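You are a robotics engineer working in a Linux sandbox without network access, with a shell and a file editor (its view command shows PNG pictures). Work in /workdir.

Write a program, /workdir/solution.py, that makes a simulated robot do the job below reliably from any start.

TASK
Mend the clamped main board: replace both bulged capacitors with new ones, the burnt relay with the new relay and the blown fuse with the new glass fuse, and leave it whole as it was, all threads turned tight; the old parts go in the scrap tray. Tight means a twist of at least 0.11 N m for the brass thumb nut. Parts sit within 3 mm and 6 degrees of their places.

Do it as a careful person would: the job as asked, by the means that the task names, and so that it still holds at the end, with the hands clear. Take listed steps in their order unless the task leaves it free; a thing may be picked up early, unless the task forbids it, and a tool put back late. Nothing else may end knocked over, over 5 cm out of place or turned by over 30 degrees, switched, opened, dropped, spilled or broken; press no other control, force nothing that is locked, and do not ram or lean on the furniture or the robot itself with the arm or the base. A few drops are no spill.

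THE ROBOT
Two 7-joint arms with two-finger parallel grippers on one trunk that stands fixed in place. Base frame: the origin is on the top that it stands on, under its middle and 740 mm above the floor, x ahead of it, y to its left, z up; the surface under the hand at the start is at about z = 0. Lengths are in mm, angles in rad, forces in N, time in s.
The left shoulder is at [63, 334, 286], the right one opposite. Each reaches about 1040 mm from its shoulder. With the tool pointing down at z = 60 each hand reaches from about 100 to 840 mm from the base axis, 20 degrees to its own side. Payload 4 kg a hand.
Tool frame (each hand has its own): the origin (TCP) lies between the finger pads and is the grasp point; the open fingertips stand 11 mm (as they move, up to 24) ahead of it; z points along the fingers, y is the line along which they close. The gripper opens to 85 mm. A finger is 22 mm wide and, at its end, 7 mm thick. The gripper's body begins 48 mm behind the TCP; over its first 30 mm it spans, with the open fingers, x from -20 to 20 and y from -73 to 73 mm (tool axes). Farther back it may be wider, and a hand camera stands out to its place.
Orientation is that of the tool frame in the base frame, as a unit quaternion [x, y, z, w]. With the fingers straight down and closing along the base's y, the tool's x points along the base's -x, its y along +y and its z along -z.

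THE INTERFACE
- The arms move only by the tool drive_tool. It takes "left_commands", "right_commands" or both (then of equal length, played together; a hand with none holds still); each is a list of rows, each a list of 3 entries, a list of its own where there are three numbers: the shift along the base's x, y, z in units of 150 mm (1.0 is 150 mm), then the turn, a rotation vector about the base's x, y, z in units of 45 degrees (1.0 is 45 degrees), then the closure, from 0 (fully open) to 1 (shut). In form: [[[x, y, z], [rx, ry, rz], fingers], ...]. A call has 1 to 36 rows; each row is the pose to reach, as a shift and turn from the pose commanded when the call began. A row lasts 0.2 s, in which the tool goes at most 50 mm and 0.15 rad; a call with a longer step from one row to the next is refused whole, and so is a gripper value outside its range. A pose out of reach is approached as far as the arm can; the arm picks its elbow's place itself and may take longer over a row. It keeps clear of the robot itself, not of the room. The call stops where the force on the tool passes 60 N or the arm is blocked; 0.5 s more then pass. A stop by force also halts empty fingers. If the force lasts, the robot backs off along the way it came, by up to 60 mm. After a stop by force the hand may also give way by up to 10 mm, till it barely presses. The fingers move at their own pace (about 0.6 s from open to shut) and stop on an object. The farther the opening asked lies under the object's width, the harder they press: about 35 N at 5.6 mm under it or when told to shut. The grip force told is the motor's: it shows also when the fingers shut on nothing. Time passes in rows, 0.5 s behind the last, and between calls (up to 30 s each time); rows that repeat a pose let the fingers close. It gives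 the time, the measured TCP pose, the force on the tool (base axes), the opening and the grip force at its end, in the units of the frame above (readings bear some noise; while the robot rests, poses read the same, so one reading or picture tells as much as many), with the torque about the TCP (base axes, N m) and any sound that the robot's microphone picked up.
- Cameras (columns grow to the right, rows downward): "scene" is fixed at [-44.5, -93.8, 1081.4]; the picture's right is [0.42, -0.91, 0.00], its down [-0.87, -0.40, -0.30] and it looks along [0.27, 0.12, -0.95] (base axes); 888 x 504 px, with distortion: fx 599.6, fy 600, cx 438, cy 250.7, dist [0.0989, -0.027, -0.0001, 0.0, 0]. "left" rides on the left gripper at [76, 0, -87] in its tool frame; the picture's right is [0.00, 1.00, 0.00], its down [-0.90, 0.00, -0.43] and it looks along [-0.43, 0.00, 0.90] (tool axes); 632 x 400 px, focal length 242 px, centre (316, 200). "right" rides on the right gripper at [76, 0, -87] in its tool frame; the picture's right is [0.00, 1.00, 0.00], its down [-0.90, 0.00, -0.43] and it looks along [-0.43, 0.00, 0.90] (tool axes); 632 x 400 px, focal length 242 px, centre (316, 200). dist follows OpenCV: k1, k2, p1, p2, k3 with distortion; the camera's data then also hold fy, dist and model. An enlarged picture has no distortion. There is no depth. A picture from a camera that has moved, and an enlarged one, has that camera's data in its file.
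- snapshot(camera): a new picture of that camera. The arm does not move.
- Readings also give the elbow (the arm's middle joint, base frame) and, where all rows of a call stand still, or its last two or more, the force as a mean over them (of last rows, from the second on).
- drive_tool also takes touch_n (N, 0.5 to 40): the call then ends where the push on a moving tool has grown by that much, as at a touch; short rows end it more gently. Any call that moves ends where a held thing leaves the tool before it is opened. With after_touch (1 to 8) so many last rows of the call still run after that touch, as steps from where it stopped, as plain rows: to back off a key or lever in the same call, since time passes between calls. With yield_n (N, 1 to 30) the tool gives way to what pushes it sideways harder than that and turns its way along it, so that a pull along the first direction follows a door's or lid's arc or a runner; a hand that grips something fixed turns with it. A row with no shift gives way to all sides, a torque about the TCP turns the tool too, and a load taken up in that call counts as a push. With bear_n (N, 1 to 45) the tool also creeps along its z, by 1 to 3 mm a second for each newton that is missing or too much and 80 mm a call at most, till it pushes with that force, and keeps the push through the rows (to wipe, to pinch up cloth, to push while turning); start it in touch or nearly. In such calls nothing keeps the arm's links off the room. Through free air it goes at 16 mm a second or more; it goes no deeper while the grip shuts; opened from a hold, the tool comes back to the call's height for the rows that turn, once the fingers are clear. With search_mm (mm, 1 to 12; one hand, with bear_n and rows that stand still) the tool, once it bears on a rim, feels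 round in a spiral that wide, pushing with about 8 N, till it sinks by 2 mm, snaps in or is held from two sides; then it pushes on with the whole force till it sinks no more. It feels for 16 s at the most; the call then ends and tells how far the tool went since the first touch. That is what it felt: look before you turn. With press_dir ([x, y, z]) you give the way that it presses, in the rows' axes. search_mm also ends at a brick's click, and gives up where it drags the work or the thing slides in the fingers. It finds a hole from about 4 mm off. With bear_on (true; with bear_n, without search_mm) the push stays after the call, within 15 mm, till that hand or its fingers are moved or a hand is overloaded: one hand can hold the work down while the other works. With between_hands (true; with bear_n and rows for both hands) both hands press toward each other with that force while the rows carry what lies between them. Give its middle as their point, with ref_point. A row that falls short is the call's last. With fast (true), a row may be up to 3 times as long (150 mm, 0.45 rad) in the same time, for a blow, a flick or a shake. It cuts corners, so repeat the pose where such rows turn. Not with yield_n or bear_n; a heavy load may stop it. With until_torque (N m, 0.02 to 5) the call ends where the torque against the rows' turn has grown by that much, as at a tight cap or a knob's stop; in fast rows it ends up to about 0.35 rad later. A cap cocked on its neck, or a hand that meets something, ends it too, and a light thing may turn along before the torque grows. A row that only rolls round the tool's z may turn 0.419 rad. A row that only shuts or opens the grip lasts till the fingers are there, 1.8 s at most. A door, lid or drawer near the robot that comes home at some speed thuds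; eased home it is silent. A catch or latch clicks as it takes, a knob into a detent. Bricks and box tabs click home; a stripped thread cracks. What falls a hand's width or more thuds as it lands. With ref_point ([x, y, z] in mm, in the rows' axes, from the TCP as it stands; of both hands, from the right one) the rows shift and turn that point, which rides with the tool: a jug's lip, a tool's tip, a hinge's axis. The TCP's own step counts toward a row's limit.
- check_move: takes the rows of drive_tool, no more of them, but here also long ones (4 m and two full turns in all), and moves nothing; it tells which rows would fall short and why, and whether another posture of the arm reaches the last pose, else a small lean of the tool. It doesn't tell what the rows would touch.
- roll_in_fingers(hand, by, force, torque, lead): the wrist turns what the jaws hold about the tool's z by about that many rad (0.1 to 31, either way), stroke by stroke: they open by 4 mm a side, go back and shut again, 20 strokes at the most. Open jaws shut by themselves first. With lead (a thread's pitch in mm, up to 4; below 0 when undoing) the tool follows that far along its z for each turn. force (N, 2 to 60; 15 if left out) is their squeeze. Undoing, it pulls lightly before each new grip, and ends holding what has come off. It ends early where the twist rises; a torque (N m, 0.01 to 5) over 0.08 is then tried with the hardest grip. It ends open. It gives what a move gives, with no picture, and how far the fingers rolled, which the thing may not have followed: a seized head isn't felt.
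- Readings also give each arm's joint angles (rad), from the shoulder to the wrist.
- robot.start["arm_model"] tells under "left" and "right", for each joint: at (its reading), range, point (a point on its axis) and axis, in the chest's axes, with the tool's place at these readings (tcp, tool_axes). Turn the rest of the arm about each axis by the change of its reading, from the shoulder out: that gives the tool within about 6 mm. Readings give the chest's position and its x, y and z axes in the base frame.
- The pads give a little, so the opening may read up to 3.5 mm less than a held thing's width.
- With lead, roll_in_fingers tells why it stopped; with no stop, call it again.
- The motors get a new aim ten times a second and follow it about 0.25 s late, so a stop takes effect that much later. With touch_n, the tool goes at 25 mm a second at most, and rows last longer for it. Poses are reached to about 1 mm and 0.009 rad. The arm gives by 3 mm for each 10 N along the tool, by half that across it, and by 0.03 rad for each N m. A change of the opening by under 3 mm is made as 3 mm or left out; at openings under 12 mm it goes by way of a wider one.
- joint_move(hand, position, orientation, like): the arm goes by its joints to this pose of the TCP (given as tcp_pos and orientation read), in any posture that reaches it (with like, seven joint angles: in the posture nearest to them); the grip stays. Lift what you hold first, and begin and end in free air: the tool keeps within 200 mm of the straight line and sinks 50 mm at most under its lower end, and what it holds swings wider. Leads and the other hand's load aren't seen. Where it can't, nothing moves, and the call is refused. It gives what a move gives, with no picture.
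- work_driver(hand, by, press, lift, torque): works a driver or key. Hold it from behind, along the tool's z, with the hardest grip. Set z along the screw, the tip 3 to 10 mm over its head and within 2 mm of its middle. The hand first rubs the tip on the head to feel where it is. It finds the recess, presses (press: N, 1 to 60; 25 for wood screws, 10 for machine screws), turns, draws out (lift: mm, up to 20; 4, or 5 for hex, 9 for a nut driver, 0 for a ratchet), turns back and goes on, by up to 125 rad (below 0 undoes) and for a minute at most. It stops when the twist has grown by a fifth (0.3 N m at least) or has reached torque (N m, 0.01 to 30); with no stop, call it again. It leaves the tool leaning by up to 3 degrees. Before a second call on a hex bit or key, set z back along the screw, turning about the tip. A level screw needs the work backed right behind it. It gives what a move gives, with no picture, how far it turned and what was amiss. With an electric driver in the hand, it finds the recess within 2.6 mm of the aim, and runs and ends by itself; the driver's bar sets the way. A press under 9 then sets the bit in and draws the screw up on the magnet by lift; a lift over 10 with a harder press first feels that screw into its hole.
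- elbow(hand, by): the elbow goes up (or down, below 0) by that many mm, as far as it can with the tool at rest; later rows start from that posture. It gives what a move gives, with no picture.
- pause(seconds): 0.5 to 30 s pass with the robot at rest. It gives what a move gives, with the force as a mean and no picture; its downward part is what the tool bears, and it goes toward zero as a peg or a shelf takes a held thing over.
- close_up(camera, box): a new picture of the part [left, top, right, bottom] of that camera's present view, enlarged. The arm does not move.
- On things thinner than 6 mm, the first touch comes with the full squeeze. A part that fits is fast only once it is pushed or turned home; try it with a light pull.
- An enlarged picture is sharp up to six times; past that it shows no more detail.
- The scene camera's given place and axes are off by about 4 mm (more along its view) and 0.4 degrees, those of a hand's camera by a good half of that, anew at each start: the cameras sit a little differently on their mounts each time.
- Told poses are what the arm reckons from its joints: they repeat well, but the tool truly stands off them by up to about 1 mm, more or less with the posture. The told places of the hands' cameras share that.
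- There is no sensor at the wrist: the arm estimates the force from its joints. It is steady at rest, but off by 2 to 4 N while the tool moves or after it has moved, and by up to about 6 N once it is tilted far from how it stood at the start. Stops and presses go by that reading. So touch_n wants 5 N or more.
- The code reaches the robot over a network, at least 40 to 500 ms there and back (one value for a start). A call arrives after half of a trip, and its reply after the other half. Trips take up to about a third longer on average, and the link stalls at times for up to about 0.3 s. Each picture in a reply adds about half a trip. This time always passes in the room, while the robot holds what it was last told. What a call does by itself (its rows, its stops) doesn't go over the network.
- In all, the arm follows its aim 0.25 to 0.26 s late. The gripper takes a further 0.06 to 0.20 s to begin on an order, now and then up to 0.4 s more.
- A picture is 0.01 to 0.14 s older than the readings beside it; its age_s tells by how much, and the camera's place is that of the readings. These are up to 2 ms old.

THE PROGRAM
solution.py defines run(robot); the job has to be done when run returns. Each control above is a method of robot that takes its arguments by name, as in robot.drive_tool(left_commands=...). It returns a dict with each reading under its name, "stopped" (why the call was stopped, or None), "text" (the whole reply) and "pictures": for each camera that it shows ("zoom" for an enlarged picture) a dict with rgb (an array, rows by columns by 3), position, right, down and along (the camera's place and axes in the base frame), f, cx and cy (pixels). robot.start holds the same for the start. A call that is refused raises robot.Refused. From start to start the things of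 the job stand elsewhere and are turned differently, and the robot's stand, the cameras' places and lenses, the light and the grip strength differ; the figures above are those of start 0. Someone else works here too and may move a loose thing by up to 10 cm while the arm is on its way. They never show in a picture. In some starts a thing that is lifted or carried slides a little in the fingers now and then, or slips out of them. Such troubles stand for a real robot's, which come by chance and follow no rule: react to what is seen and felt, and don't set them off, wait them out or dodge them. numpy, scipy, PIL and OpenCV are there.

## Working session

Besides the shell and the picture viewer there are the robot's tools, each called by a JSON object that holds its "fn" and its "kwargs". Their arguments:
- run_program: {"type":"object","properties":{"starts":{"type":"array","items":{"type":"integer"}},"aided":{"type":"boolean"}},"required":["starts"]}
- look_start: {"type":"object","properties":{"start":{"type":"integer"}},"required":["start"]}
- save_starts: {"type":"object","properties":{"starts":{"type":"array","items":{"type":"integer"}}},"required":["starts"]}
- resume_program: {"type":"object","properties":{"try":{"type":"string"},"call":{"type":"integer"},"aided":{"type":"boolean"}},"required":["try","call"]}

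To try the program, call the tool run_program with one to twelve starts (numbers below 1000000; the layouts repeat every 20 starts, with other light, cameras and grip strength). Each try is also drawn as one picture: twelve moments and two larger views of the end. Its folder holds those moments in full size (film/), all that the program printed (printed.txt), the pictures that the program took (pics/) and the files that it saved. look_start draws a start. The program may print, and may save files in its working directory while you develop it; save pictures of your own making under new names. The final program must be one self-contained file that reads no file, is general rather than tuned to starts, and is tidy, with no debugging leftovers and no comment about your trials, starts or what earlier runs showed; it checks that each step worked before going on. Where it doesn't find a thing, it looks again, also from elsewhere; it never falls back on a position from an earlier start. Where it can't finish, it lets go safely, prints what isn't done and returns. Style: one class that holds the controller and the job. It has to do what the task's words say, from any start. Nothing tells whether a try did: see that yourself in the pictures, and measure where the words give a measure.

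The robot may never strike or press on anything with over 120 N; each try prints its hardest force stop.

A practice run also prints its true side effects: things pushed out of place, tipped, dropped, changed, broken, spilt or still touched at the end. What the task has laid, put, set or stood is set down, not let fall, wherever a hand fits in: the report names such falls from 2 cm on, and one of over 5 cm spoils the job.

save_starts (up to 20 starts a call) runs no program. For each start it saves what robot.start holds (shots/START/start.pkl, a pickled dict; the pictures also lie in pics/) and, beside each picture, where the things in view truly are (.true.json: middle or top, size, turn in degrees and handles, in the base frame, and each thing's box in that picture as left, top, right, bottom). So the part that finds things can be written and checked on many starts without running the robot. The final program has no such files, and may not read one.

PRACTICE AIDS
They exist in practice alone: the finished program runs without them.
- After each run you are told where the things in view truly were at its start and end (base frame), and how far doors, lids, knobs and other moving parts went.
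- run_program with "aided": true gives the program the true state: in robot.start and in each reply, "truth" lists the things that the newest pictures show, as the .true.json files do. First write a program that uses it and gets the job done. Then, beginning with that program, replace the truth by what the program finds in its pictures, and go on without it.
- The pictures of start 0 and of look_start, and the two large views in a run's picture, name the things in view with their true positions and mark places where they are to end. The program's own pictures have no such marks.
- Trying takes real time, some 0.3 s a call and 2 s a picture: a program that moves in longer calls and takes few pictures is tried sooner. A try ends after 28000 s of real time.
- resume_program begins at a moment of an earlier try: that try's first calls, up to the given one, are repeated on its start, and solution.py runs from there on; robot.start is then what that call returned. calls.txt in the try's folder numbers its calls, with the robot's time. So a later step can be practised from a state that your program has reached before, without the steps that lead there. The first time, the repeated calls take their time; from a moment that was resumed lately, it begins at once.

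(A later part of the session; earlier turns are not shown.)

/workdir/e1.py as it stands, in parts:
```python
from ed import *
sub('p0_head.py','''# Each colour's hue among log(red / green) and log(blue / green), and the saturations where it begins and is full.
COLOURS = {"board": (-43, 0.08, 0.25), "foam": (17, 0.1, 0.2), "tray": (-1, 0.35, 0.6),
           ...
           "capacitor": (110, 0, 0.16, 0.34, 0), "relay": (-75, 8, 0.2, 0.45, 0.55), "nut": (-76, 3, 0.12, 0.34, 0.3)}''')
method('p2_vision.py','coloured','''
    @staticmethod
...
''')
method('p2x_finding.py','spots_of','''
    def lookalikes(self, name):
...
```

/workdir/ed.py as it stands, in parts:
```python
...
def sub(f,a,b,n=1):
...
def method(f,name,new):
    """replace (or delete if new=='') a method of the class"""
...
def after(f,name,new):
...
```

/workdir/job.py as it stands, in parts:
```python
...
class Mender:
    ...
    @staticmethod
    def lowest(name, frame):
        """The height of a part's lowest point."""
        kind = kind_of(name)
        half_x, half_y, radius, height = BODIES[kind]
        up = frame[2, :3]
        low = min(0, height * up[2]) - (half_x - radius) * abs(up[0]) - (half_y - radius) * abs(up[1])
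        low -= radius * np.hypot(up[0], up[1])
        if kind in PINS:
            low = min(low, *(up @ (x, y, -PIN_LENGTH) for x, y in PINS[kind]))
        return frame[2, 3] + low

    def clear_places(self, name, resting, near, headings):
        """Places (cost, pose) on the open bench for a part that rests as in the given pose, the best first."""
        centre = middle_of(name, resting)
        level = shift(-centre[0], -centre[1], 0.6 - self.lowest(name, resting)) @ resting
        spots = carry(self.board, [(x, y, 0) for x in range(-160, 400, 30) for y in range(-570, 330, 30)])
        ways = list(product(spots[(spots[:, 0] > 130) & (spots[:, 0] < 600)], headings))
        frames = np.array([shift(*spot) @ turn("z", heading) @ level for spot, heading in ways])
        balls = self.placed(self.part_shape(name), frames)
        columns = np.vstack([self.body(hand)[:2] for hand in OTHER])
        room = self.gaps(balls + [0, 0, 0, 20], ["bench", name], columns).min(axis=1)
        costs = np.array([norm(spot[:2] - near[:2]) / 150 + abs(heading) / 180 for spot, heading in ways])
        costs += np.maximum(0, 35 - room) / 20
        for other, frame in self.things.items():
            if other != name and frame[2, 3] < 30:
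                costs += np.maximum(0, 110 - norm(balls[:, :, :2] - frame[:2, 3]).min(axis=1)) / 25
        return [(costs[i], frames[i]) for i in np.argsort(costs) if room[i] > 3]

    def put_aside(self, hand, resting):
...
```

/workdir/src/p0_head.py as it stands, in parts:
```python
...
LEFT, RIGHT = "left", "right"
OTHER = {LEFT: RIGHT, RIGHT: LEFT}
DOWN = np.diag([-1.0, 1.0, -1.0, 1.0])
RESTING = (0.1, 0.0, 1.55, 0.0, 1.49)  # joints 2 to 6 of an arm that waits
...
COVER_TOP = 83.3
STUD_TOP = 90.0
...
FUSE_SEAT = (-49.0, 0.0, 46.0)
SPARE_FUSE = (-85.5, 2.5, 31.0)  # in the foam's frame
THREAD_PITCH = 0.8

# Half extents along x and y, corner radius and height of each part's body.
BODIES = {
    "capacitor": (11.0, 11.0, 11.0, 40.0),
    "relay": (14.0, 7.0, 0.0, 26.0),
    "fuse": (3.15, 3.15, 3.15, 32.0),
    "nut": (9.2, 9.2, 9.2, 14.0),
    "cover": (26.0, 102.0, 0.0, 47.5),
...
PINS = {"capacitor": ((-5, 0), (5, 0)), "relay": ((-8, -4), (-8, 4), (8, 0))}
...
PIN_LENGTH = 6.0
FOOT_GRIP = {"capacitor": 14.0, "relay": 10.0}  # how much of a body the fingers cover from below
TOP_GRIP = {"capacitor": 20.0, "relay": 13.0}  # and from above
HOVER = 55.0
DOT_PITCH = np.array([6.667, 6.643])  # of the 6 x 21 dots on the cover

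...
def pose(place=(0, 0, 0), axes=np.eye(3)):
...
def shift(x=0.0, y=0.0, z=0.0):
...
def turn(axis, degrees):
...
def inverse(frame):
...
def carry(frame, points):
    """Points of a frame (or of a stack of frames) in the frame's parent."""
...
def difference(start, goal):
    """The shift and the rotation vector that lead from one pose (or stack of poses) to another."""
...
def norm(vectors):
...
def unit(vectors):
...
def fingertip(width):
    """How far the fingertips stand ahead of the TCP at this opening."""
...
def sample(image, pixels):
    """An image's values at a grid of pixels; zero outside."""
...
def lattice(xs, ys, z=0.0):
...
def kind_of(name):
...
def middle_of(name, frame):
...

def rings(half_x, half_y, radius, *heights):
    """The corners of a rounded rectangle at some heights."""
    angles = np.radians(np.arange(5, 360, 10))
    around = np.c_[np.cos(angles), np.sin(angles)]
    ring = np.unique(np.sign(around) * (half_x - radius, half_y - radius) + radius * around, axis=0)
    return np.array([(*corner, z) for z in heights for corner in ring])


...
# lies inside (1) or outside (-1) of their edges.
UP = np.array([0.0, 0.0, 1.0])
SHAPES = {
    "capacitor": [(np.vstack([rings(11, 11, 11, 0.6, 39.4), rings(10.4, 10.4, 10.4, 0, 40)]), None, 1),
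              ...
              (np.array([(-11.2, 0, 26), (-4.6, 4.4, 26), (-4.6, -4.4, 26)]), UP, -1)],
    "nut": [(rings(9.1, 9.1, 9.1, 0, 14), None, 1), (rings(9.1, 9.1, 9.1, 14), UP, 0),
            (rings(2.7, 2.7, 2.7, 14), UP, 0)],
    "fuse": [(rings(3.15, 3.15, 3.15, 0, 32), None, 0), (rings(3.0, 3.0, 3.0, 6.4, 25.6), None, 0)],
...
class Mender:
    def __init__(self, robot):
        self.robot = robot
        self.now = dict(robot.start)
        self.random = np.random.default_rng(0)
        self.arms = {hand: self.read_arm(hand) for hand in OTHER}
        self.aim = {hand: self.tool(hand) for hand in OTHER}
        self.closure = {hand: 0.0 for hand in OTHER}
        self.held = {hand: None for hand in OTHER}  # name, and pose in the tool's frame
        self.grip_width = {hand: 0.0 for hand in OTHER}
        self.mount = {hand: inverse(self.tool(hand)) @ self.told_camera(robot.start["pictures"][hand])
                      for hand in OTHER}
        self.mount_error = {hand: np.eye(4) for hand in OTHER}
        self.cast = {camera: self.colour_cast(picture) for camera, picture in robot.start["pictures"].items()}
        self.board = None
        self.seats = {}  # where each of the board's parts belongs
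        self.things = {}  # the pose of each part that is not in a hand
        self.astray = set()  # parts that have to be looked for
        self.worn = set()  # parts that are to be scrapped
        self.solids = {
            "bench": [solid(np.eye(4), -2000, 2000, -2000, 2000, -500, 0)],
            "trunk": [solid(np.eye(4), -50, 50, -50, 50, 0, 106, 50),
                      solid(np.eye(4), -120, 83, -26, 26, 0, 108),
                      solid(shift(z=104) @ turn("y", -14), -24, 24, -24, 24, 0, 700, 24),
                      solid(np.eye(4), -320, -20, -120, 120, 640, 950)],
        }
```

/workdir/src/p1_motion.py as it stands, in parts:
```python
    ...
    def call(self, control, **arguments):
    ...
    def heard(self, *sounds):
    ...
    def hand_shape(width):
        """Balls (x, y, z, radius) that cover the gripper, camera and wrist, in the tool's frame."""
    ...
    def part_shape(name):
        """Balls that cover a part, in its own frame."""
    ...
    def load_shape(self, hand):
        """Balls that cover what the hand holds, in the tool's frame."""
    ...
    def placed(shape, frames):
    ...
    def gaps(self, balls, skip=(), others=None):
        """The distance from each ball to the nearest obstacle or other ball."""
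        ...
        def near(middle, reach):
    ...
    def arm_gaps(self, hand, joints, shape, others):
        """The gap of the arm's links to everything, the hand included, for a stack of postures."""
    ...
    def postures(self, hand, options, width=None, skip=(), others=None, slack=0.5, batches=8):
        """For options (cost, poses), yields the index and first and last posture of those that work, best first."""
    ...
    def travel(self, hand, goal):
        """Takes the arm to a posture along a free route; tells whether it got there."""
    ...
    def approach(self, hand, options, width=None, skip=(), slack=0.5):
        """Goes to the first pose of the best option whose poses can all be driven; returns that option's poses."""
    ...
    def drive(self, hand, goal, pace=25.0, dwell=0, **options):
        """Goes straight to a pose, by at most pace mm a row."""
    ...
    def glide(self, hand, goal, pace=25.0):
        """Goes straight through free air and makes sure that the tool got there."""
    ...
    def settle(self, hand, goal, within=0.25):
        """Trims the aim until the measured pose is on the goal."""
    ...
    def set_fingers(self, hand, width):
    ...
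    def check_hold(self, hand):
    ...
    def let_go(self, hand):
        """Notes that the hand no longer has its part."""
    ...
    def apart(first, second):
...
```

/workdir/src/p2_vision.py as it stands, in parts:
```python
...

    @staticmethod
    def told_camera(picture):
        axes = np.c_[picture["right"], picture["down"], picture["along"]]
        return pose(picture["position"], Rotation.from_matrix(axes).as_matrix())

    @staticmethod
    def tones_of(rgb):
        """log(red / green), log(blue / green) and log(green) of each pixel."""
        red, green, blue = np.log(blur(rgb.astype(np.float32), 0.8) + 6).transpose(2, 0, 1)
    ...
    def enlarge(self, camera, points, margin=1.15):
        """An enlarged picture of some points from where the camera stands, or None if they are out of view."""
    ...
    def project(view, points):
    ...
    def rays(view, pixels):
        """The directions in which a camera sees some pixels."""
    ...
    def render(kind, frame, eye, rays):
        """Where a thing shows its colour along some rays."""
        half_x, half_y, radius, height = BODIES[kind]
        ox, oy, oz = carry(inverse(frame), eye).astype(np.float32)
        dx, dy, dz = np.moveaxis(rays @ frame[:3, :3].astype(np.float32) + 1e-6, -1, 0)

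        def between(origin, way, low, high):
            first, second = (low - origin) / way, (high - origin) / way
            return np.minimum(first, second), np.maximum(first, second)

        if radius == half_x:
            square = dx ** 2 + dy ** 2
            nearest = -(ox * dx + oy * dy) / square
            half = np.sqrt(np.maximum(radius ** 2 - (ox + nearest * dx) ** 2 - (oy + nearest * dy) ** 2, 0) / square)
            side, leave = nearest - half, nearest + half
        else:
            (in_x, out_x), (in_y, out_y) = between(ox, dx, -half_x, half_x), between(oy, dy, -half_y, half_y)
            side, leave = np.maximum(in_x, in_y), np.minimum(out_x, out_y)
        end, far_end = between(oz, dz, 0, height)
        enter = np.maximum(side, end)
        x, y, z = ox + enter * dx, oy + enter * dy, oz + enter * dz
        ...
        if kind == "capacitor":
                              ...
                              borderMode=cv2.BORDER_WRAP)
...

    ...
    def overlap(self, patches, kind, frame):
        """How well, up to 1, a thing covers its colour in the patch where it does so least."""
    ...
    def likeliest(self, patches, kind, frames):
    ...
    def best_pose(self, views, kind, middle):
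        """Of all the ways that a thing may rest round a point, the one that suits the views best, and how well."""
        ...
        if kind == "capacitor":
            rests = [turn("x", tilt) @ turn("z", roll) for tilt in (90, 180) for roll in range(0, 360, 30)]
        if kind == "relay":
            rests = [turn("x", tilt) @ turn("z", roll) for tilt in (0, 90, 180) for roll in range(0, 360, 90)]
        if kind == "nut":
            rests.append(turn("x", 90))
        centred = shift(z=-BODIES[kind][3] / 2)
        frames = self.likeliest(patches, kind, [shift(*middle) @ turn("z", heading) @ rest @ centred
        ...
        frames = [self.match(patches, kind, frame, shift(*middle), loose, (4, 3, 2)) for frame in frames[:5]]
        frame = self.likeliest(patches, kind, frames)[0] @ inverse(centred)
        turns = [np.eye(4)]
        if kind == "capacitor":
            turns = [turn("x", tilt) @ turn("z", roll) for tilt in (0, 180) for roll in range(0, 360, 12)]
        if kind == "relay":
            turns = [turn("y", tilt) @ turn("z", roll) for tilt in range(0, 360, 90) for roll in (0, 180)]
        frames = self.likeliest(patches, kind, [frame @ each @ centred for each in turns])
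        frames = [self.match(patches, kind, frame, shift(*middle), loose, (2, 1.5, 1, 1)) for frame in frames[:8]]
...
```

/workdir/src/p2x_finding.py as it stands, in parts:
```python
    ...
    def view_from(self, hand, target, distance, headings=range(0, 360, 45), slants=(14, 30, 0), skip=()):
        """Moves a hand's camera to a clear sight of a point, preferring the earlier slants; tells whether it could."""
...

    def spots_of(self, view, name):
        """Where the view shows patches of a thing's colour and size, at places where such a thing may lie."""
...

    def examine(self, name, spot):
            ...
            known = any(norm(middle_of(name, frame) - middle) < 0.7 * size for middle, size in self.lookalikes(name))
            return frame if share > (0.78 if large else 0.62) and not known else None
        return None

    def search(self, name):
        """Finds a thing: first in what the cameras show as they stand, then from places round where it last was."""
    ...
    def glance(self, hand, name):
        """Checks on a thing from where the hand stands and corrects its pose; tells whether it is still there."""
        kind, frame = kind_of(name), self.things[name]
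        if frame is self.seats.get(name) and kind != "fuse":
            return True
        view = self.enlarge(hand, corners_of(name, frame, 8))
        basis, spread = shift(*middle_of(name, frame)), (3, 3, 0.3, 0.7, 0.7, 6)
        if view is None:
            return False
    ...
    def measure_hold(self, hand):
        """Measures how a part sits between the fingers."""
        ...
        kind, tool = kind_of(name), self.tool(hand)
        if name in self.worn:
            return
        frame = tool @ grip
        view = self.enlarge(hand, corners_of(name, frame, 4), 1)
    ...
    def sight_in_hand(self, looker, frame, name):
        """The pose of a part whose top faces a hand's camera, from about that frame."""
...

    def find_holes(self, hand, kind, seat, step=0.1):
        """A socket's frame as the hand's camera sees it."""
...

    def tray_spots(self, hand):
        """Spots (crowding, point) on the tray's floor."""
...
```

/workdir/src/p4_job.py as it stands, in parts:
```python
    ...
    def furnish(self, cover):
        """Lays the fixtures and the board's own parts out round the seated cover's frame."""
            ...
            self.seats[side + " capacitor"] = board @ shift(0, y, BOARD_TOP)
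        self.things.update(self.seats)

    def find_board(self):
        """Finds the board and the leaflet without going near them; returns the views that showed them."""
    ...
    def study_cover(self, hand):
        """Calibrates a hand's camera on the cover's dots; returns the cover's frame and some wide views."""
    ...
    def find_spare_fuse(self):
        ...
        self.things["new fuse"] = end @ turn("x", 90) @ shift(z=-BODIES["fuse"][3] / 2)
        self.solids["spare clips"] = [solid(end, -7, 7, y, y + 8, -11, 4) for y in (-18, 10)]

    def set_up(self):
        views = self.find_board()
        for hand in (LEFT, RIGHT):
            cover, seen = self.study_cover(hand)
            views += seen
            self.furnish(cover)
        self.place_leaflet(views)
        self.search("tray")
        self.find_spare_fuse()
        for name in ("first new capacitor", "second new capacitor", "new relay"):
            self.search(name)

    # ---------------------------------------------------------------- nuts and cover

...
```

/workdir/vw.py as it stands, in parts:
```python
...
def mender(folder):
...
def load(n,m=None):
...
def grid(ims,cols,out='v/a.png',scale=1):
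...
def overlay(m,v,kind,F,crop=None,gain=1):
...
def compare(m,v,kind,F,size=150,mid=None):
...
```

View /workdir/v/a.png

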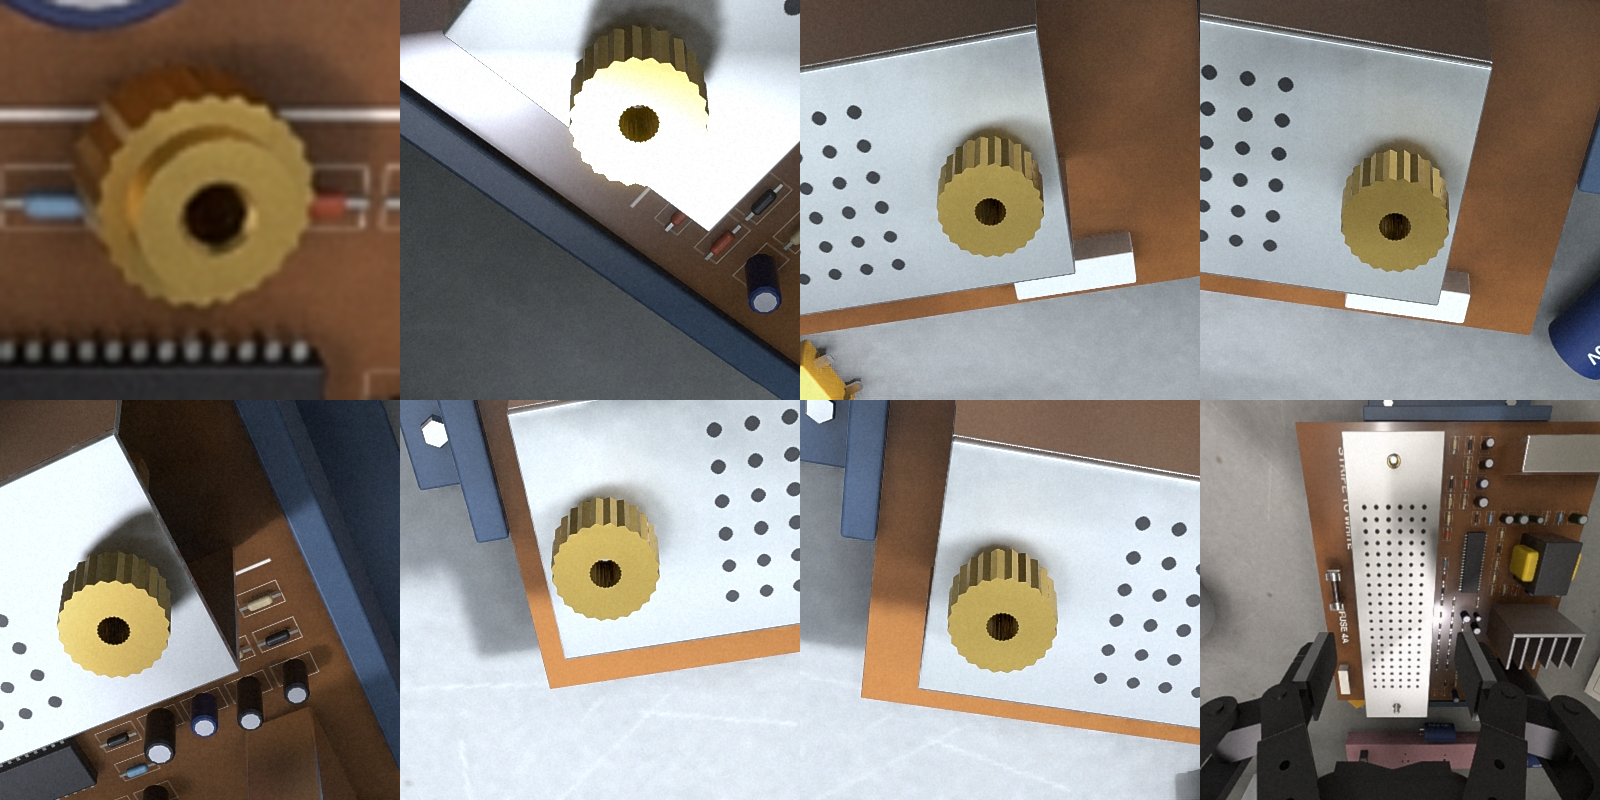

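```bash
cd /workdir && cat > e2.py <<'E'
from ed import *
sub('p0_head.py','SPARE_FUSE = (-85.5, 2.5, 31.0)','SPARE_FUSE = (-84.0, 0.0, 31.0)')
sub('p0_head.py','THREAD_PITCH = 0.8\n','''THREAD_PITCH = 0.8
TIGHT = 0.2  # N m
COLLAR = (6.75, 4.0)  # radius and height of the nut's foot
COVER_LIFT, COVER_SLIDE = 13.0, 210.0  # the cover's ends are open, so just over the studs it can slide off
''')
sub('p0_head.py','''TOP_GRIP = {"capacitor": 20.0, "relay": 13.0}  # and from above''','''TOP_GRIP = {"capacitor": 20.0, "relay": 13.0, "nut": 11.5, "cover": 20.0}  # and from above''')
sub('p0_head.py','''    "nut": [(rings(9.1, 9.1, 9.1, 0, 14), None, 1), (rings(9.1, 9.1, 9.1, 14), UP, 0),
            (rings(2.7, 2.7, 2.7, 14), UP, 0)],''','''    "nut": [(np.vstack([rings(9.1, 9.1, 9.1, 4, 14), rings(6.75, 6.75, 6.75, 0)]), None, 1),
            (rings(9.1, 9.1, 9.1, 14), UP, 0), (rings(2.6, 2.6, 2.6, 14), UP, 0),
            (rings(6.75, 6.75, 6.75, 0), -UP, 0), (rings(2.8, 2.8, 2.8, 0), -UP, 0)],''')
sub('p0_head.py','''def rings(''','''def lowest(name, frame):
    """The height of a part's lowest point."""
    kind, up = kind_of(name), frame[2, :3]
    low = -width_of(name, frame, UP) / 2 + up[2] * BODIES[kind][3] / 2
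    return frame[2, 3] + min(low, *(up @ (x, y, -PIN_LENGTH) for x, y in PINS.get(kind, ())), np.inf)


def width_of(name, frame, direction):
    """How wide a part's body is along a direction."""
    half_x, half_y, radius, height = BODIES[kind_of(name)]
    x, y, z = np.abs(direction @ frame[:3, :3])
    return 2 * ((half_x - radius) * x + (half_y - radius) * y + radius * np.hypot(x, y)) + height * z


def squared(name, frame, direction):
    """A part turned about its middle by the least that lays a face, or its round side, square to a direction."""
    half_x, _, radius, _ = BODIES[kind_of(name)]
    local = direction @ frame[:3, :3]
    if radius == half_x and abs(local[2]) < 0.75:
        normal = unit(local * (1, 1, 0))
    else:
        normal = np.sign(local) * (np.abs(local) == np.abs(local).max())
    rotation = Rotation.align_vectors([direction], [frame[:3, :3] @ normal])[0].as_matrix()
    middle = middle_of(name, frame)
    return pose(middle, rotation) @ shift(*-middle) @ frame


def rings(''')
sub('p0_head.py','UP = np.array([0.0, 0.0, 1.0])\nSHAPES','SHAPES')
sub('p0_head.py','DOWN = np.diag','UP = np.array([0.0, 0.0, 1.0])\nDOWN = np.diag')
sub('p0_head.py','''        self.astray = set()''','''        self.fitted = set()  # parts that are fast in their places
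        self.astray = set()''')
sub('p0_head.py','''        self.seats = {}''','''        self.bias = {hand: np.eye(4) for hand in OTHER}  # from the board to where each arm reckons it to be
        self.seats = {}''')
# ---- motion
method('p1_motion.py','play','''
    def play(self, hand, way, rotation, count, dwell=0, pivot=np.zeros(3), **options):
        """Shifts the tool and turns it about a point (given from the TCP) evenly over so many rows, then dwells."""
        shares = np.minimum(np.arange(1, count + dwell + 1) / count, 1)[:, None]
        turns = Rotation.from_rotvec(rotation * shares)
        shifts = way * shares + pivot - turns.as_matrix() @ pivot
        rows = [[(step / 150).tolist(), (rotation * share / (np.pi / 4)).tolist(), self.closure[hand]]
                for step, share in zip(shifts, shares)]
        self.call("drive_tool", **{hand + "_commands": rows}, **options)
        aim = self.aim[hand]
        self.aim[hand] = pose(aim[:3, 3] + shifts[-1], turns[-1].as_matrix() @ aim[:3, :3])
        if self.now["stopped"]:
            self.aim[hand] = self.tool(hand)
        self.check_hold(hand)
''')
after('p1_motion.py','settle','''
    def move_by(self, hand, x=0.0, y=0.0, z=0.0, pace=25.0, dwell=0, **options):
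        self.drive(hand, shift(x, y, z) @ self.aim[hand], pace, dwell, **options)
''')
after('p1_motion.py','force','''
    def height(self, hand):
        return float(self.now[hand + "_tcp_pos"][2])
''')
# ---- vision
sub('p2_vision.py','''        if radius == half_x:
            square = dx ** 2 + dy ** 2
            nearest = -(ox * dx + oy * dy) / square
            half = np.sqrt(np.maximum(radius ** 2 - (ox + nearest * dx) ** 2 - (oy + nearest * dy) ** 2, 0) / square)
            side, leave = nearest - half, nearest + half
        else:''','''        def through(radius):
            square = dx ** 2 + dy ** 2
            nearest = -(ox * dx + oy * dy) / square
            half = np.sqrt(np.maximum(radius ** 2 - (ox + nearest * dx) ** 2 - (oy + nearest * dy) ** 2, 0) / square)
            return nearest - half, nearest + half

        if kind == "nut":
            spans = [np.array([through(outer), between(oz, dz, low, height)]) for outer, low in
                     ((radius, COLLAR[1]), (COLLAR[0], 0))]
            return np.max([span[:, 0].max(axis=0) < span[:, 1].min(axis=0) for span in spans], axis=0).astype(np.float32)
        if radius == half_x:
            side, leave = through(radius)
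        else:''')
sub('p2_vision.py','''for tilt in (90, 180) for roll in range(0, 360, 30)]''','''for tilt in (0, 90, 180) for roll in range(0, 360, 30)]''')
sub('p2_vision.py','''        frames = self.likeliest(patches, kind, [frame @ each @ centred for each in turns])''','''        if kind == "nut":
            turns.append(turn("x", 180))
        frames = self.likeliest(patches, kind, [frame @ each @ centred for each in turns])''')
sub('p2_vision.py','''        frame = self.likeliest(patches, kind, frames)[0]
        return frame, self.overlap(patches, kind, frame)''','''        frame = self.likeliest(patches, kind, frames)[0]
        if kind == "nut" and abs(frame[2, 2]) > 0.8:
            fits = [self.fit(views, kind, each, shift(*middle), (1, 1, 1, 3, 3, 1), (1.5, 1, 0.7)) for each in frames]
            frame = max(fits, key=lambda each: each[1])[0]
        return frame, self.overlap(patches, kind, frame)''')
after('p2x_finding.py','spots_of','''
    @staticmethod
    def levelled(name, frame):
        """A thing's pose put flat on the bench, if that is nearly how it lies."""
        flat = squared(name, frame, UP)
        drop = lowest(name, flat)
        return shift(z=-drop) @ flat if abs(drop) < 2 and norm(difference(frame, flat)[1]) < 0.26 else frame
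''')
sub('p2x_finding.py','return frame if share > (0.78','return self.levelled(name, frame) if share > (0.78')
sub('p2x_finding.py','''        kind, frame = kind_of(name), self.things[name]
        if frame is self.seats.get(name) and kind != "fuse":
            return True
''','''        kind, frame = kind_of(name), self.things[name]
        if name in self.fitted and name in self.seats:
            self.things[name] = frame = self.bias[hand] @ self.seats[name]
            if kind != "fuse":
                return True
''')
sub('p2x_finding.py','''        if name in self.worn:
            return
''','''        if name in self.worn and kind != "fuse":
            return
''')
after('p2x_finding.py','find_holes','''
    def find_bulged(self):
        """The names of the two capacitors whose tops are most stained."""
        names = [name for name in self.seats if kind_of(name) == "capacitor"]
        tops = np.array([carry(self.seats[name], lattice(range(-5, 6), range(-5, 6), 41)) for name in names])
        self.work_with(RIGHT)
        for heading in range(0, 360, 90):
            if self.view_from(RIGHT, tops.mean(axis=(0, 1, 2)), 200, (heading, heading + 30, heading - 30)):
                view = self.enlarge(RIGHT, tops.reshape(-1, 3), 1.5)
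                tones = np.array([sample(view["tones"], self.project(view, top)).mean(axis=(0, 1)) for top in tops])
                stain = tones[:, 0] - tones[:, 1]
                if np.median(stain) - stain.min() > 0.25:
                    return [name for name, value in zip(names, stain) if value > stain.min()]
        raise RuntimeError("no two capacitors look bulged")
''')
E
python3 e2.py
cat > src/p3_handling.py <<'E'

    # ---------------------------------------------------------------- grips

    @staticmethod
    def top_grips(name, frame, depth=None, headings=(90, -90)):
        """Grips (cost, pose) from a standing part's top, with the fingertips so deep below it."""
        half_x, _, _, height = BODIES[kind_of(name)]
        above = height - (depth or TOP_GRIP[kind_of(name)]) + fingertip(2 * half_x)
        return [(0.0, frame @ shift(z=above) @ turn("z", heading) @ DOWN) for heading in headings]

    def foot_grips(self, name, frame):
        """Grips that leave a part's top free for the other hand, with the camera toward the pins."""
        kind, axis = kind_of(name), frame[:3, 2]
        half_x, _, radius, height = BODIES[kind]
        if axis[2] < -0.9:
            return self.top_grips(name, frame @ shift(z=height) @ turn("x", 180), FOOT_GRIP[kind])
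        across = unit(np.cross(UP, axis))
        if not radius:
            across = frame[:3, 0] * np.sign(frame[:3, 0] @ across)
        if abs(axis[2]) > 0.5 or abs(across[2]) > 0.5:
            return []
        base = pose(carry(frame, (0, 0, FOOT_GRIP[kind] - 11)), np.c_[-axis, across, np.cross(across, axis)])
        leans = [(0, 0), (15, 0)] + [(30, 0), *product((0, 15), (14, -14))] * bool(radius)
        return [self.leaning_grip(name, frame, base, -pitch, roll) for pitch, roll in leans]

    def middle_grips(self, name, frame, axis=0):
        """Grips across the middle of a loose part; a box is taken across the given one of its level axes."""
        half_x, _, radius, _ = BODIES[kind_of(name)]
        if radius != half_x:
            across = frame[:3, [i for i in range(3) if i != np.abs(frame[2, :3]).argmax()][axis]]
            acrosses, leans = [across, -across], product((0, 20, -20, 40, -40), [0])
        elif abs(frame[2, 2]) > 0.7:
            acrosses = [(frame @ turn("z", heading))[:3, 0] for heading in range(0, 360, 30)]
            leans = product((0, 20, -20), [0])
        else:
            across = unit(np.cross(UP, frame[:3, 2]))
            acrosses, leans = [across, -across], [(40, 0), (-40, 0), *product((0, 20, -20), (0, 14, -14))]
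        grips = []
        for across, (pitch, roll) in product(acrosses, leans):
            ahead = unit(np.cross(UP, across))
            base = pose(middle_of(name, frame), np.c_[ahead, across, np.cross(ahead, across)])
            grips.append(self.leaning_grip(name, frame, base, pitch, roll))
        return grips

    @staticmethod
    def leaning_grip(name, frame, base, pitch, roll):
        """A grip (cost, pose) that leans away from the base pose and goes as deep as the part's support allows."""
        width, depth = width_of(name, frame, base[:3, 1]), width_of(name, frame, base[:3, 2]) / 2
        reach = depth - min(2.2, depth / 3) - np.abs(np.sin(np.radians([roll, pitch]))) @ (width / 2 + 13, 11)
        tool = base @ turn("x", roll) @ shift(z=min(reach, 9)) @ turn("y", pitch) @ shift(z=-fingertip(width))
        return abs(pitch) / 20 + abs(roll) / 7, tool

    def fuse_grips(self, name, frame):
        """Slanted grips, so that only a corner of each finger dips between the clips; the camera is on top."""
        centre, grips = middle_of(name, frame), []
        dip = 3.5 if name in self.fitted else 2.2
        for side, pitch, roll in product((1, -1), (45, 38), (0, 7, -7, 14, -14)):
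            along = side * frame[:3, 2]
            across = unit(np.cross(-UP, along))
            base = pose(centre, np.c_[along, across, np.cross(along, across)]) @ turn("x", roll)
            slope = np.tan(np.radians(pitch))
            tool = base @ shift(x=3.7 * (slope - 1 / slope), z=dip) @ turn("y", pitch) @ shift(x=11, z=-fingertip(6))
            grips.append(((45 - pitch + abs(roll)) / 7, tool))
        return grips

    def nut_grips(self, name, frame):
        """Grips that come as nearly from a nut's top as its pose allows."""
        if frame[2, 2] > 0.9:
            return self.top_grips(name, frame, headings=range(0, 360, 30))
        return [(cost + np.degrees(np.arccos(np.clip(-tool[:3, 2] @ frame[:3, 2], -1, 1))) / 8, tool)
                for cost, tool in self.middle_grips(name, frame)]

    def any_grips(self, name, frame):
        if kind_of(name) == "fuse":
            return self.fuse_grips(name, frame)
        if kind_of(name) == "nut":
            return self.nut_grips(name, frame)
        return self.top_grips(name, frame) if frame[2, 2] > 0.9 else self.middle_grips(name, frame)

    def crosswise_grips(self, name, frame):
        return self.middle_grips(name, frame, 1)

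    # ---------------------------------------------------------------- taking

    def rest(self, hand):
        """Takes an arm up and outward, out of the other's way."""
        if np.abs(self.joints(hand)[1:6] - RESTING).max() < 0.1:
            return
        shape = np.vstack([self.hand_shape(self.opening(hand)), self.load_shape(hand)])
        others = self.body(OTHER[hand])
        for outward in (0.45, 0.25, 0.1, -0.05, -0.2):
            joints = np.array([[-outward, *RESTING, np.clip(self.joints(hand)[6], -2, 2)]])
            gap, tools = self.arm_gaps(hand, joints, shape, others)
            if min(gap[0], self.gaps(self.placed(shape, tools), others=others).min()) > 4:
                if self.travel(hand, joints[0]):
                    return
        raise RuntimeError(f"the {hand} arm has no free way up")

    def work_with(self, hand):
        self.rest(OTHER[hand])

    def holder(self, name):
        return next((hand for hand in OTHER if self.held[hand] and self.held[hand][0] == name), None)

    @staticmethod
    def from_above(grips, height=HOVER):
        return [(cost, [shift(z=height) @ tool, tool]) for cost, tool in grips]

    def may_brush(self, name):
        """The obstacles that are no obstacles to fingers round this thing."""
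        return [name, *{"fuse": ["clips", "spare clips"], "nut": ["studs"]}.get(kind_of(name), []) * (name in self.fitted)]

    def can_reach(self, hand, grips, width, skip):
        """Whether the hand can get to one of the grips, once the other hand is out of its way."""
        column = self.body(OTHER[hand])[:5]
        return any(self.postures(hand, self.from_above(grips), width, skip, column, batches=3))

    def pick_up(self, name, hands, *styles):
        """Takes a thing with the first of the hands that can, in the first style of grip that leaves room.

        A style lists grips for a name and a pose. Returns the hand, or None if no grip is in reach.
        """
        if name in self.astray:
            self.search(name)
        frame = self.things[name]
        for margin, style, hand in product((9, 6) if kind_of(name) == "fuse" else (12, 6), styles, hands):
            grips = style(name, frame)
            opening = width_of(name, frame, grips[0][1][:3, 1]) + margin if grips else None
            if grips and self.can_reach(hand, grips, opening, self.may_brush(name)):
                self.take(hand, name, style, opening)
                return hand
        return None

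    def get_hold_of(self, name, hands=(RIGHT, LEFT)):
        """The hand that holds a thing, after picking it up if need be."""
        styles = [self.any_grips] + [self.crosswise_grips] * (kind_of(name) == "relay" and name not in self.fitted)
        hand = self.holder(name) or self.pick_up(name, hands, *styles)
        if not hand:
            self.astray |= {name} - self.fitted
            raise RuntimeError(f"no hand can get at the {name}")
        return hand

    def reach_for(self, hand, name, style, opening):
        """Brings the open fingers round a thing, looking again on the way."""
        self.work_with(hand)
        self.set_fingers(hand, opening)
        for _ in range(3):
            options = self.from_above(style(name, self.things[name]))
            planned = self.approach(hand, options, skip=self.may_brush(name))[1]
            if not self.glance(hand, name):
                self.astray.add(name)
                raise RuntimeError(f"the {name} is no longer where it was")
            tool = min((tool for _, tool in style(name, self.things[name])), key=lambda tool: self.apart(tool, planned))
            if self.apart(tool, planned) < 8:
                self.glide(hand, shift(z=HOVER) @ tool)
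                self.glide(hand, shift(z=24) @ tool)
                self.drive(hand, tool, pace=5, touch_n=12)
                if self.now["stopped"]:
                    break
                return self.settle(hand, tool, within=0.4)
        self.astray |= {name} - self.fitted
        raise RuntimeError(f"the {hand} hand could not get round the {name}")

    def close_on(self, hand, name, frame):
        """Shuts the fingers and takes the part on, if they stop at its width."""
        before, across = self.opening(hand), np.array([0.0, 1.0, 0.0])
        grip = squared(name, inverse(self.tool(hand)) @ frame, across)
        self.set_fingers(hand, 0)
        if not -4.5 < self.opening(hand) - width_of(name, grip, across) < 2:
            closed_to = self.opening(hand)
            self.set_fingers(hand, before)
            self.astray |= {name} - self.fitted - {self.held[OTHER[hand]] and self.held[OTHER[hand]][0]}
            raise RuntimeError(f"the {hand} hand closed to {closed_to} mm on the {name}")
        self.things.pop(name, None)
        self.held[hand] = name, shift(y=-middle_of(name, grip)[1]) @ grip
        self.grip_width[hand] = self.opening(hand)

    def take(self, hand, name, style, opening):
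        """Picks a thing up, or pulls it out, and measures how it sits in the fingers."""
        self.reach_for(hand, name, style, opening)
        self.close_on(hand, name, self.things[name])
        self.fitted.discard(name)
        self.move_by(hand, z=COVER_LIFT, pace=3.5)
        if name != "cover":
            self.glide(hand, shift(z=HOVER - COVER_LIFT) @ self.aim[hand])
            self.measure_hold(hand)

    # ---------------------------------------------------------------- putting

    def put(self, hand, places):
        """Sets the held thing down at the best of the places (cost, pose) and draws the hand back."""
        name, grip = self.held[hand]
        opening = self.grip_width[hand] + 12
        options = self.from_above([(cost, frame @ inverse(grip)) for cost, frame in places])
        planned = self.approach(hand, options, opening)[1]
        self.measure_hold(hand)
        slid = lowest(name, planned @ grip) - lowest(name, planned @ self.held[hand][1])
        tool = shift(z=max(slid, -0.5)) @ planned
        self.glide(hand, shift(z=16) @ tool)
        self.drive(hand, tool, pace=4, touch_n=8)
        self.release(hand, opening)

    def release(self, hand, opening):
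        self.let_go(hand)
        self.set_fingers(hand, opening)
        self.glide(hand, shift(z=HOVER) @ self.tool(hand))

    def clear_places(self, name, resting, near, headings):
        """Places (cost, pose) on the open bench for a thing that rests as in the given pose, the best first."""
        centre = middle_of(name, resting)
        level = shift(-centre[0], -centre[1], 0.6 - lowest(name, resting)) @ resting
        spots = carry(self.board, [(x, y, 0) for x in range(-160, 400, 30) for y in range(-570, 330, 30)])
        ways = list(product(spots[(spots[:, 0] > 130) & (spots[:, 0] < 600)], headings))
        frames = np.array([shift(*spot) @ turn("z", heading) @ level for spot, heading in ways])
        balls = self.placed(self.part_shape(name), frames)
        columns = np.vstack([self.body(hand)[:2] for hand in OTHER])
        room = self.gaps(balls + [0, 0, 0, 20], ["bench", name], columns).min(axis=1)
        costs = np.array([norm(spot[:2] - near[:2]) / 150 + abs(heading) / 180 for spot, heading in ways])
        costs += np.maximum(0, 35 - room) / 20
        for other, frame in self.things.items():
            if other != name and frame[2, 3] < 30:
                costs += np.maximum(0, 110 - norm(balls[:, :, :2] - frame[:2, 3]).min(axis=1)) / 25
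        return [(costs[i], frames[i]) for i in np.argsort(costs) if room[i] > 3]

    def put_aside(self, hand, resting):
        """Sets the held thing on a clear spot of the bench, any way round, resting as in the given pose."""
        name = self.held[hand][0]
        self.put(hand, self.clear_places(name, resting, self.tool(hand)[:3, 3], (0, 45, -45, 90, -90, 180))[:200])

    def lay(self, hand, spots, fault):
        """Lays the held part on one of the spots (cost, point), with the slant of the hand that has the least fault."""
        name, grip = self.held[hand]
        places = []
        for heading, slant, roll in product(range(0, 360, 45), (0, 25, 40, 50, 60), (0, 180)):
            tool = turn("z", heading) @ turn("y", slant) @ turn("z", roll) @ DOWN
            tips = carry(tool, [(x, 0, fingertip(self.grip_width[hand])) for x in (-11, 11)])
            floor = min(lowest(name, tool @ grip) - 0.8, tips[:, 2].min() - 2.2)
            frame = shift(*-middle_of(name, tool @ grip)[:2], -floor) @ tool @ grip
            places += [(cost + fault(frame), shift(*spot) @ frame) for cost, spot in spots]
        self.put(hand, places)

    def clear_spots(self, hand):
        """Spots (cost, point) on the open bench for the small part that a hand holds."""
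        places = self.clear_places(self.held[hand][0], np.eye(4), self.tool(hand)[:3, 3], [0])
        return [(cost, frame[:3, 3] * (1, 1, 0)) for cost, frame in places[:25]]

    def scrap(self, name):
        """Pulls a worn part out and lays it in the tray."""
        self.worn.add(name)
        hand = self.get_hold_of(name, (LEFT, RIGHT))
        self.lay(hand, self.tray_spots(), lambda frame: middle_of(name, frame)[2] / 4)

    # ---------------------------------------------------------------- turning a part upright

    def fetch(self, name):
        """Gets a new part into a hand, held by its top; returns that hand."""
        for _ in range(4):
            hand = self.holder(name)
            if hand and self.held[hand][1][2, 2] < -0.95:
                return hand
            if hand:
                self.lay_in_the_open(hand)
            giver = self.pick_up(name, (RIGHT, LEFT), self.foot_grips)
            if giver:
                self.hand_over(giver)
            else:
                self.get_hold_of(name)
        raise RuntimeError(f"no hand gets the {name} by its top")

    def lay_in_the_open(self, hand):
        """Lays the held part flat where a hand can take it by its foot."""
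        name = self.held[hand][0]
        self.lay(hand, self.clear_spots(hand), lambda frame: middle_of(name, frame)[2] / 2 + 8 * abs(frame[2, 2]))
        self.astray.add(name)

    def hand_over(self, giver):
        """One hand holds a part out by its foot, and the other takes it by its top."""
        name, taker = self.held[giver][0], OTHER[giver]
        kind = kind_of(name)
        opening = 2 * BODIES[kind][0] + 12
        self.set_fingers(taker, opening)
        self.meet(giver, opening)
        self.measure_hold(giver)
        frame = self.tool(giver) @ self.held[giver][1]
        for _ in range(2):
            frame = self.sight_in_hand(taker, frame, name)
            tool = min((tool for _, tool in self.top_grips(name, frame)),
                       key=lambda tool: self.apart(tool, self.tool(taker)))
            self.glide(taker, tool @ shift(z=-TOP_GRIP[kind] - 12))
        self.drive(taker, tool, pace=4, touch_n=12)
        if self.now["stopped"]:
            raise RuntimeError(f"the {taker} hand could not get round the {name}")
        self.settle(taker, tool, within=0.4)
        self.close_on(taker, name, frame)
        self.held[giver] = None
        self.set_fingers(giver, opening)
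        self.glide(giver, self.tool(giver) @ shift(z=-HOVER))
        self.measure_hold(taker)

    def meet(self, giver, opening):
        """Brings both hands to a place where one can take the other's part; low down if possible."""
        (name, grip), taker = self.held[giver], OTHER[giver]
        slant = np.degrees(np.arccos(grip[2, 2]))
        here, meetings = self.tool(giver)[:3, 3], []
        spots = [(cost, *frame[:2, 3], z) for cost, frame in self.clear_places(name, np.eye(4), here, [0])[:60]
                 for z in (75, 110, 150, 200)]
        spots += [(3.0, *carry(self.board, (x, y, z))) for x, y, z in product((0, 60), (-200, -100, 0), (170, 230))]
        for _ in range(700):
            cost, x, y, z = spots[self.random.integers(len(spots))]
            lean = self.random.uniform(-20, 20) - (180 - slant) / 2
            tool = turn("z", self.random.uniform(0, 360)) @ turn("x", self.random.normal(0, 12)) @ turn("y", lean) @ DOWN
            tool = shift(*((x, y, z) - middle_of(name, tool @ grip))) @ tool
            meetings.append((cost + z / 40, tool))

        def takings(tool):
            return [(0.0, [top @ shift(z=-HOVER), top]) for _, top in self.top_grips(name, tool @ grip)]

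        def in_reach(tool):
            tracks = np.array([poses for _, poses in takings(tool)])
            span = norm(carry(tracks, [(0, 0, -309)])[:, :, 0] - self.arms[taker]["points"][1])
            return 260 < span.min() and span.max() < 715

        options = [(cost, [tool, tool @ shift(z=-HOVER)]) for cost, tool in meetings if in_reach(tool)]
        tried = set()
        for index, giving, _ in self.postures(giver, options, opening, slack=10, batches=20):
            if index in tried:
                continue
            tried.add(index)
            body = self.body(giver, giving)
            for _, taking, _ in self.postures(taker, takings(options[index][1][0]), opening,
                                              others=body[body[:, 3] > 12], slack=3):
                if self.travel(giver, giving) and self.travel(taker, taking):
                    return
                break
        raise RuntimeError(f"the hands find no place to pass the {name}")

E
cat > e3.py <<'E'
from ed import *
sub('p2x_finding.py','def tray_spots(self, hand):','def tray_spots(self):')
sub('p4_job.py','''        self.things.update(self.seats)
''','''        self.things.update(self.seats)
        self.fitted.update(self.seats)
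''')
sub('p4_job.py','''        self.solids["spare clips"]''','''        self.fitted.add("new fuse")
        self.solids["spare clips"]''')
sub('p4_job.py','''        views = self.find_board()
        for hand in (LEFT, RIGHT):
            cover, seen = self.study_cover(hand)
            views += seen
            self.furnish(cover)
''','''        views, boards = self.find_board(), {}
        for hand in (LEFT, RIGHT):
            cover, seen = self.study_cover(hand)
            views += seen
            self.furnish(cover)
            boards[hand] = self.board
        self.bias = {hand: board @ inverse(self.board) for hand, board in boards.items()}
''')
t=open('src/p4_job.py').read()
t=t[:t.index('    # ---------------------------------------------------------------- nuts and cover')]
t+='''    # ---------------------------------------------------------------- the nuts

    def over_stud(self, name, tool, sense):
        """Brings the right hand over a nut's grip, in a posture that allows long strokes; returns grip and stroke."""
        skip = [name, "studs", "cover"]
        for stroke in (5.2, 4.2, 3.0, 1.8):
            options = []
            for heading in range(0, 360, 40):
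                first = tool @ turn("z", heading)
                turns = [first @ turn("z", -sense * np.degrees(stroke) * share) for share in (0.25, 0.5, 0.75, 1)]
                options.append((0.0, [shift(z=30) @ first, first, *turns]))
            if any(self.postures(RIGHT, options, 30, skip)):
                return self.approach(RIGHT, options, 30, skip)[1], stroke
        raise RuntimeError(f"the right hand has no room to turn the {name}")

    def spin(self, angle, follow=True, **options):
        """Turns the right hand anticlockwise, seen from above, and lets it follow the thread."""
        rise = THREAD_PITCH * angle / (2 * np.pi) * follow
        self.play(RIGHT, rise * UP, angle * UP, int(np.ceil(abs(angle) / 0.23)), **options)

    def comes_away(self):
        """Pulls lightly at what the right hand holds, and goes back if that stays fast."""
        aim, height = self.aim[RIGHT], self.height(RIGHT)
        self.drive(RIGHT, shift(z=height + 4.5 - aim[2, 3]) @ aim, pace=3, dwell=1)
        if self.height(RIGHT) - height > 3:
            return True
        self.drive(RIGHT, shift(z=height - aim[2, 3]) @ aim)
        return False

    def get_round_nut(self, name, sense):
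        """Brings the open right fingers round a nut on its stud; returns the stroke that they can make."""
        self.work_with(RIGHT)
        self.set_fingers(RIGHT, 30)
        tool, stroke = self.over_stud(name, self.top_grips(name, self.things[name])[0][1], sense)
        self.drive(RIGHT, tool, pace=5, touch_n=12)
        self.settle(RIGHT, tool)
        return stroke

    def regrip_nut(self, name, stroke):
        self.let_go(RIGHT)
        self.set_fingers(RIGHT, 28)
        self.spin(-stroke, follow=False)
        self.close_on(RIGHT, name, self.things[name])

    def unscrew(self, name):
        stroke = self.get_round_nut(name, 1)
        self.close_on(RIGHT, name, self.things[name])
        for turned in np.arange(stroke, 75, stroke):
            self.spin(stroke)
            if turned > 25 and self.comes_away():
                self.fitted.remove(name)
                return self.move_by(RIGHT, z=8)
            self.regrip_nut(name, stroke)
        raise RuntimeError(f"the {name} does not come off")

    def hold_upright(self, name):
        """Gets a loose nut into the right hand, top up; one that lies otherwise is stood up on the bench first."""
        for _ in range(5):
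            hand = self.get_hold_of(name)
            if hand == RIGHT and self.held[hand][1][2, 2] < -0.98:
                return
            self.lay(hand, self.clear_spots(hand), lambda frame: np.degrees(np.arccos(np.clip(frame[2, 2], -1, 1))) / 5)
            self.astray.add(name)
        raise RuntimeError(f"the {name} will not stand upright")

    def take_nut_off(self, name):
        if name in self.fitted:
            self.unscrew(name)
        self.hold_upright(name)
        self.put_aside(RIGHT, self.seats[name])

    def start_thread(self, name):
        """Sets the held nut on its stud and turns it till the thread holds it; returns the stroke."""
        on_top = shift(z=STUD_TOP - COVER_TOP) @ self.seats[name]
        for offset in OFFSETS[:7]:
            tool, stroke = self.over_stud(name, self.top_grips(name, on_top)[0][1], -1)
            self.measure_hold(RIGHT)
            nut = tool @ self.held[RIGHT][1]
            tool = shift(*on_top[:3, 3] + offset) @ pose(axes=squared(name, nut, UP)[:3, :3]) @ inverse(nut) @ tool
            self.glide(RIGHT, shift(z=2) @ tool)
            self.settle(RIGHT, shift(z=2) @ tool)
            self.move_by(RIGHT, z=-5.5, pace=1, dwell=1)
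            self.spin(-stroke, pivot=self.tool(RIGHT)[:3, :3] @ self.held[RIGHT][1][:3, 3])
            if not self.comes_away():
                return stroke
            self.move_by(RIGHT, z=15)
        raise RuntimeError(f"the {name} does not take the thread")

    def put_nut_on(self, name):
        if name not in self.fitted:
            self.hold_upright(name)
            stroke = self.start_thread(name)
            self.fitted.add(name)
            self.let_go(RIGHT)
            self.set_fingers(RIGHT, 28)
            self.move_by(RIGHT, z=30)
        self.things[name] = shift(z=self.things[name][2, 3] - COVER_TOP) @ self.seats[name]
        self.get_round_nut(name, -1)
        for _ in range(4):
            self.call("roll_in_fingers", hand=RIGHT, by=31, force=30, torque=TIGHT, lead=THREAD_PITCH)
            self.aim[RIGHT] = self.tool(RIGHT)
            if "twist" in self.now["text"]:
                break
        self.things[name] = self.seats[name]
        self.closure[RIGHT] = 1 - 30 / 85
        self.glide(RIGHT, shift(z=HOVER) @ self.aim[RIGHT])

    # ---------------------------------------------------------------- the cover

    def slide_way(self, grip):
        """Options for the right hand to slide the held cover in over the studs from either end."""
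        seated = self.seats["cover"] @ inverse(grip)
        raised = shift(z=COVER_LIFT) @ seated
        return [(cost, [shift(*side * COVER_SLIDE * self.board[:3, 1]) @ raised, raised, seated])
                for cost, side in ((0.0, -1), (3.0, 1))]

    def take_cover_off(self):
        seated = "cover" in self.fitted
        hand = self.get_hold_of("cover", [RIGHT])
        if seated:
            self.glide(hand, self.slide_way(self.held[hand][1])[0][1][0])
        else:
            self.glide(hand, shift(z=HOVER) @ self.aim[hand])
        self.put_aside(hand, self.seats["cover"])

    def put_cover_on(self):
        hand = self.get_hold_of("cover", [RIGHT])
        if lowest("cover", self.tool(hand) @ self.held[hand][1]) < STUD_TOP:
            self.glide(hand, shift(z=HOVER) @ self.aim[hand])
        self.measure_hold(hand)
        way = self.approach(hand, self.slide_way(self.held[hand][1]), self.opening(hand) + 12, ["board", "studs"])
        self.glide(hand, way[1])
        for offset in OFFSETS:
            self.measure_hold(hand)
            tool = shift(*offset) @ self.seats["cover"] @ inverse(self.held[hand][1])
            self.glide(hand, shift(z=9) @ tool)
            self.settle(hand, shift(z=9) @ tool)
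            self.move_by(hand, z=-10.5, pace=1.5, dwell=1, touch_n=12)
            if self.height(hand) < tool[2, 3] + 1.5:
                self.release(hand, self.opening(hand) + 14)
                self.things["cover"] = self.seats["cover"]
                return self.fitted.add("cover")
            self.glide(hand, shift(z=COVER_LIFT) @ tool)
        raise RuntimeError("the cover does not go over the studs")

    # ---------------------------------------------------------------- the parts

    def press_home(self, hand, tool, travel):
        """Pushes the held part down its last travel, to where the tool has this pose; tells whether it went in."""
        self.glide(hand, shift(z=travel + 2) @ tool)
        self.settle(hand, shift(z=travel + 2) @ tool, within=0.2)
        self.move_by(hand, z=-5, pace=1, dwell=1)
        touch, snapped = self.height(hand), False
        for push in (5.0, 6.0):
            self.move_by(hand, z=self.height(hand) - push - self.aim[hand][2, 3], pace=0.7, dwell=2)
            snapped |= self.heard("snap")
        if snapped or touch - self.height(hand) > 3:
            self.move_by(hand, z=self.height(hand) - 7 - self.aim[hand][2, 3], pace=1, dwell=2)
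            snapped |= self.heard("snap")
        self.move_by(hand, z=self.height(hand) - self.aim[hand][2, 3])
        return snapped

    def plug_in(self, name, socket):
        """Plugs a new capacitor or relay into an empty socket."""
        hand, kind = self.fetch(name), kind_of(name)
        seat, opening = self.bias[hand] @ self.seats[socket], self.grip_width[hand] + 10
        self.work_with(hand)
        for offset in OFFSETS:
            self.approach(hand, self.from_above([(0.0, seat @ inverse(self.held[hand][1]))]), opening, ["board"])
            self.measure_hold(hand)
            holes = self.find_holes(hand, kind, seat)
            tool = shift(*offset) @ holes @ inverse(self.held[hand][1])
            self.glide(hand, shift(z=HOVER) @ tool)
            if self.press_home(hand, tool, PIN_LENGTH):
                self.fitted.add(name)
                return self.release(hand, opening)
            self.glide(hand, shift(z=HOVER) @ tool)
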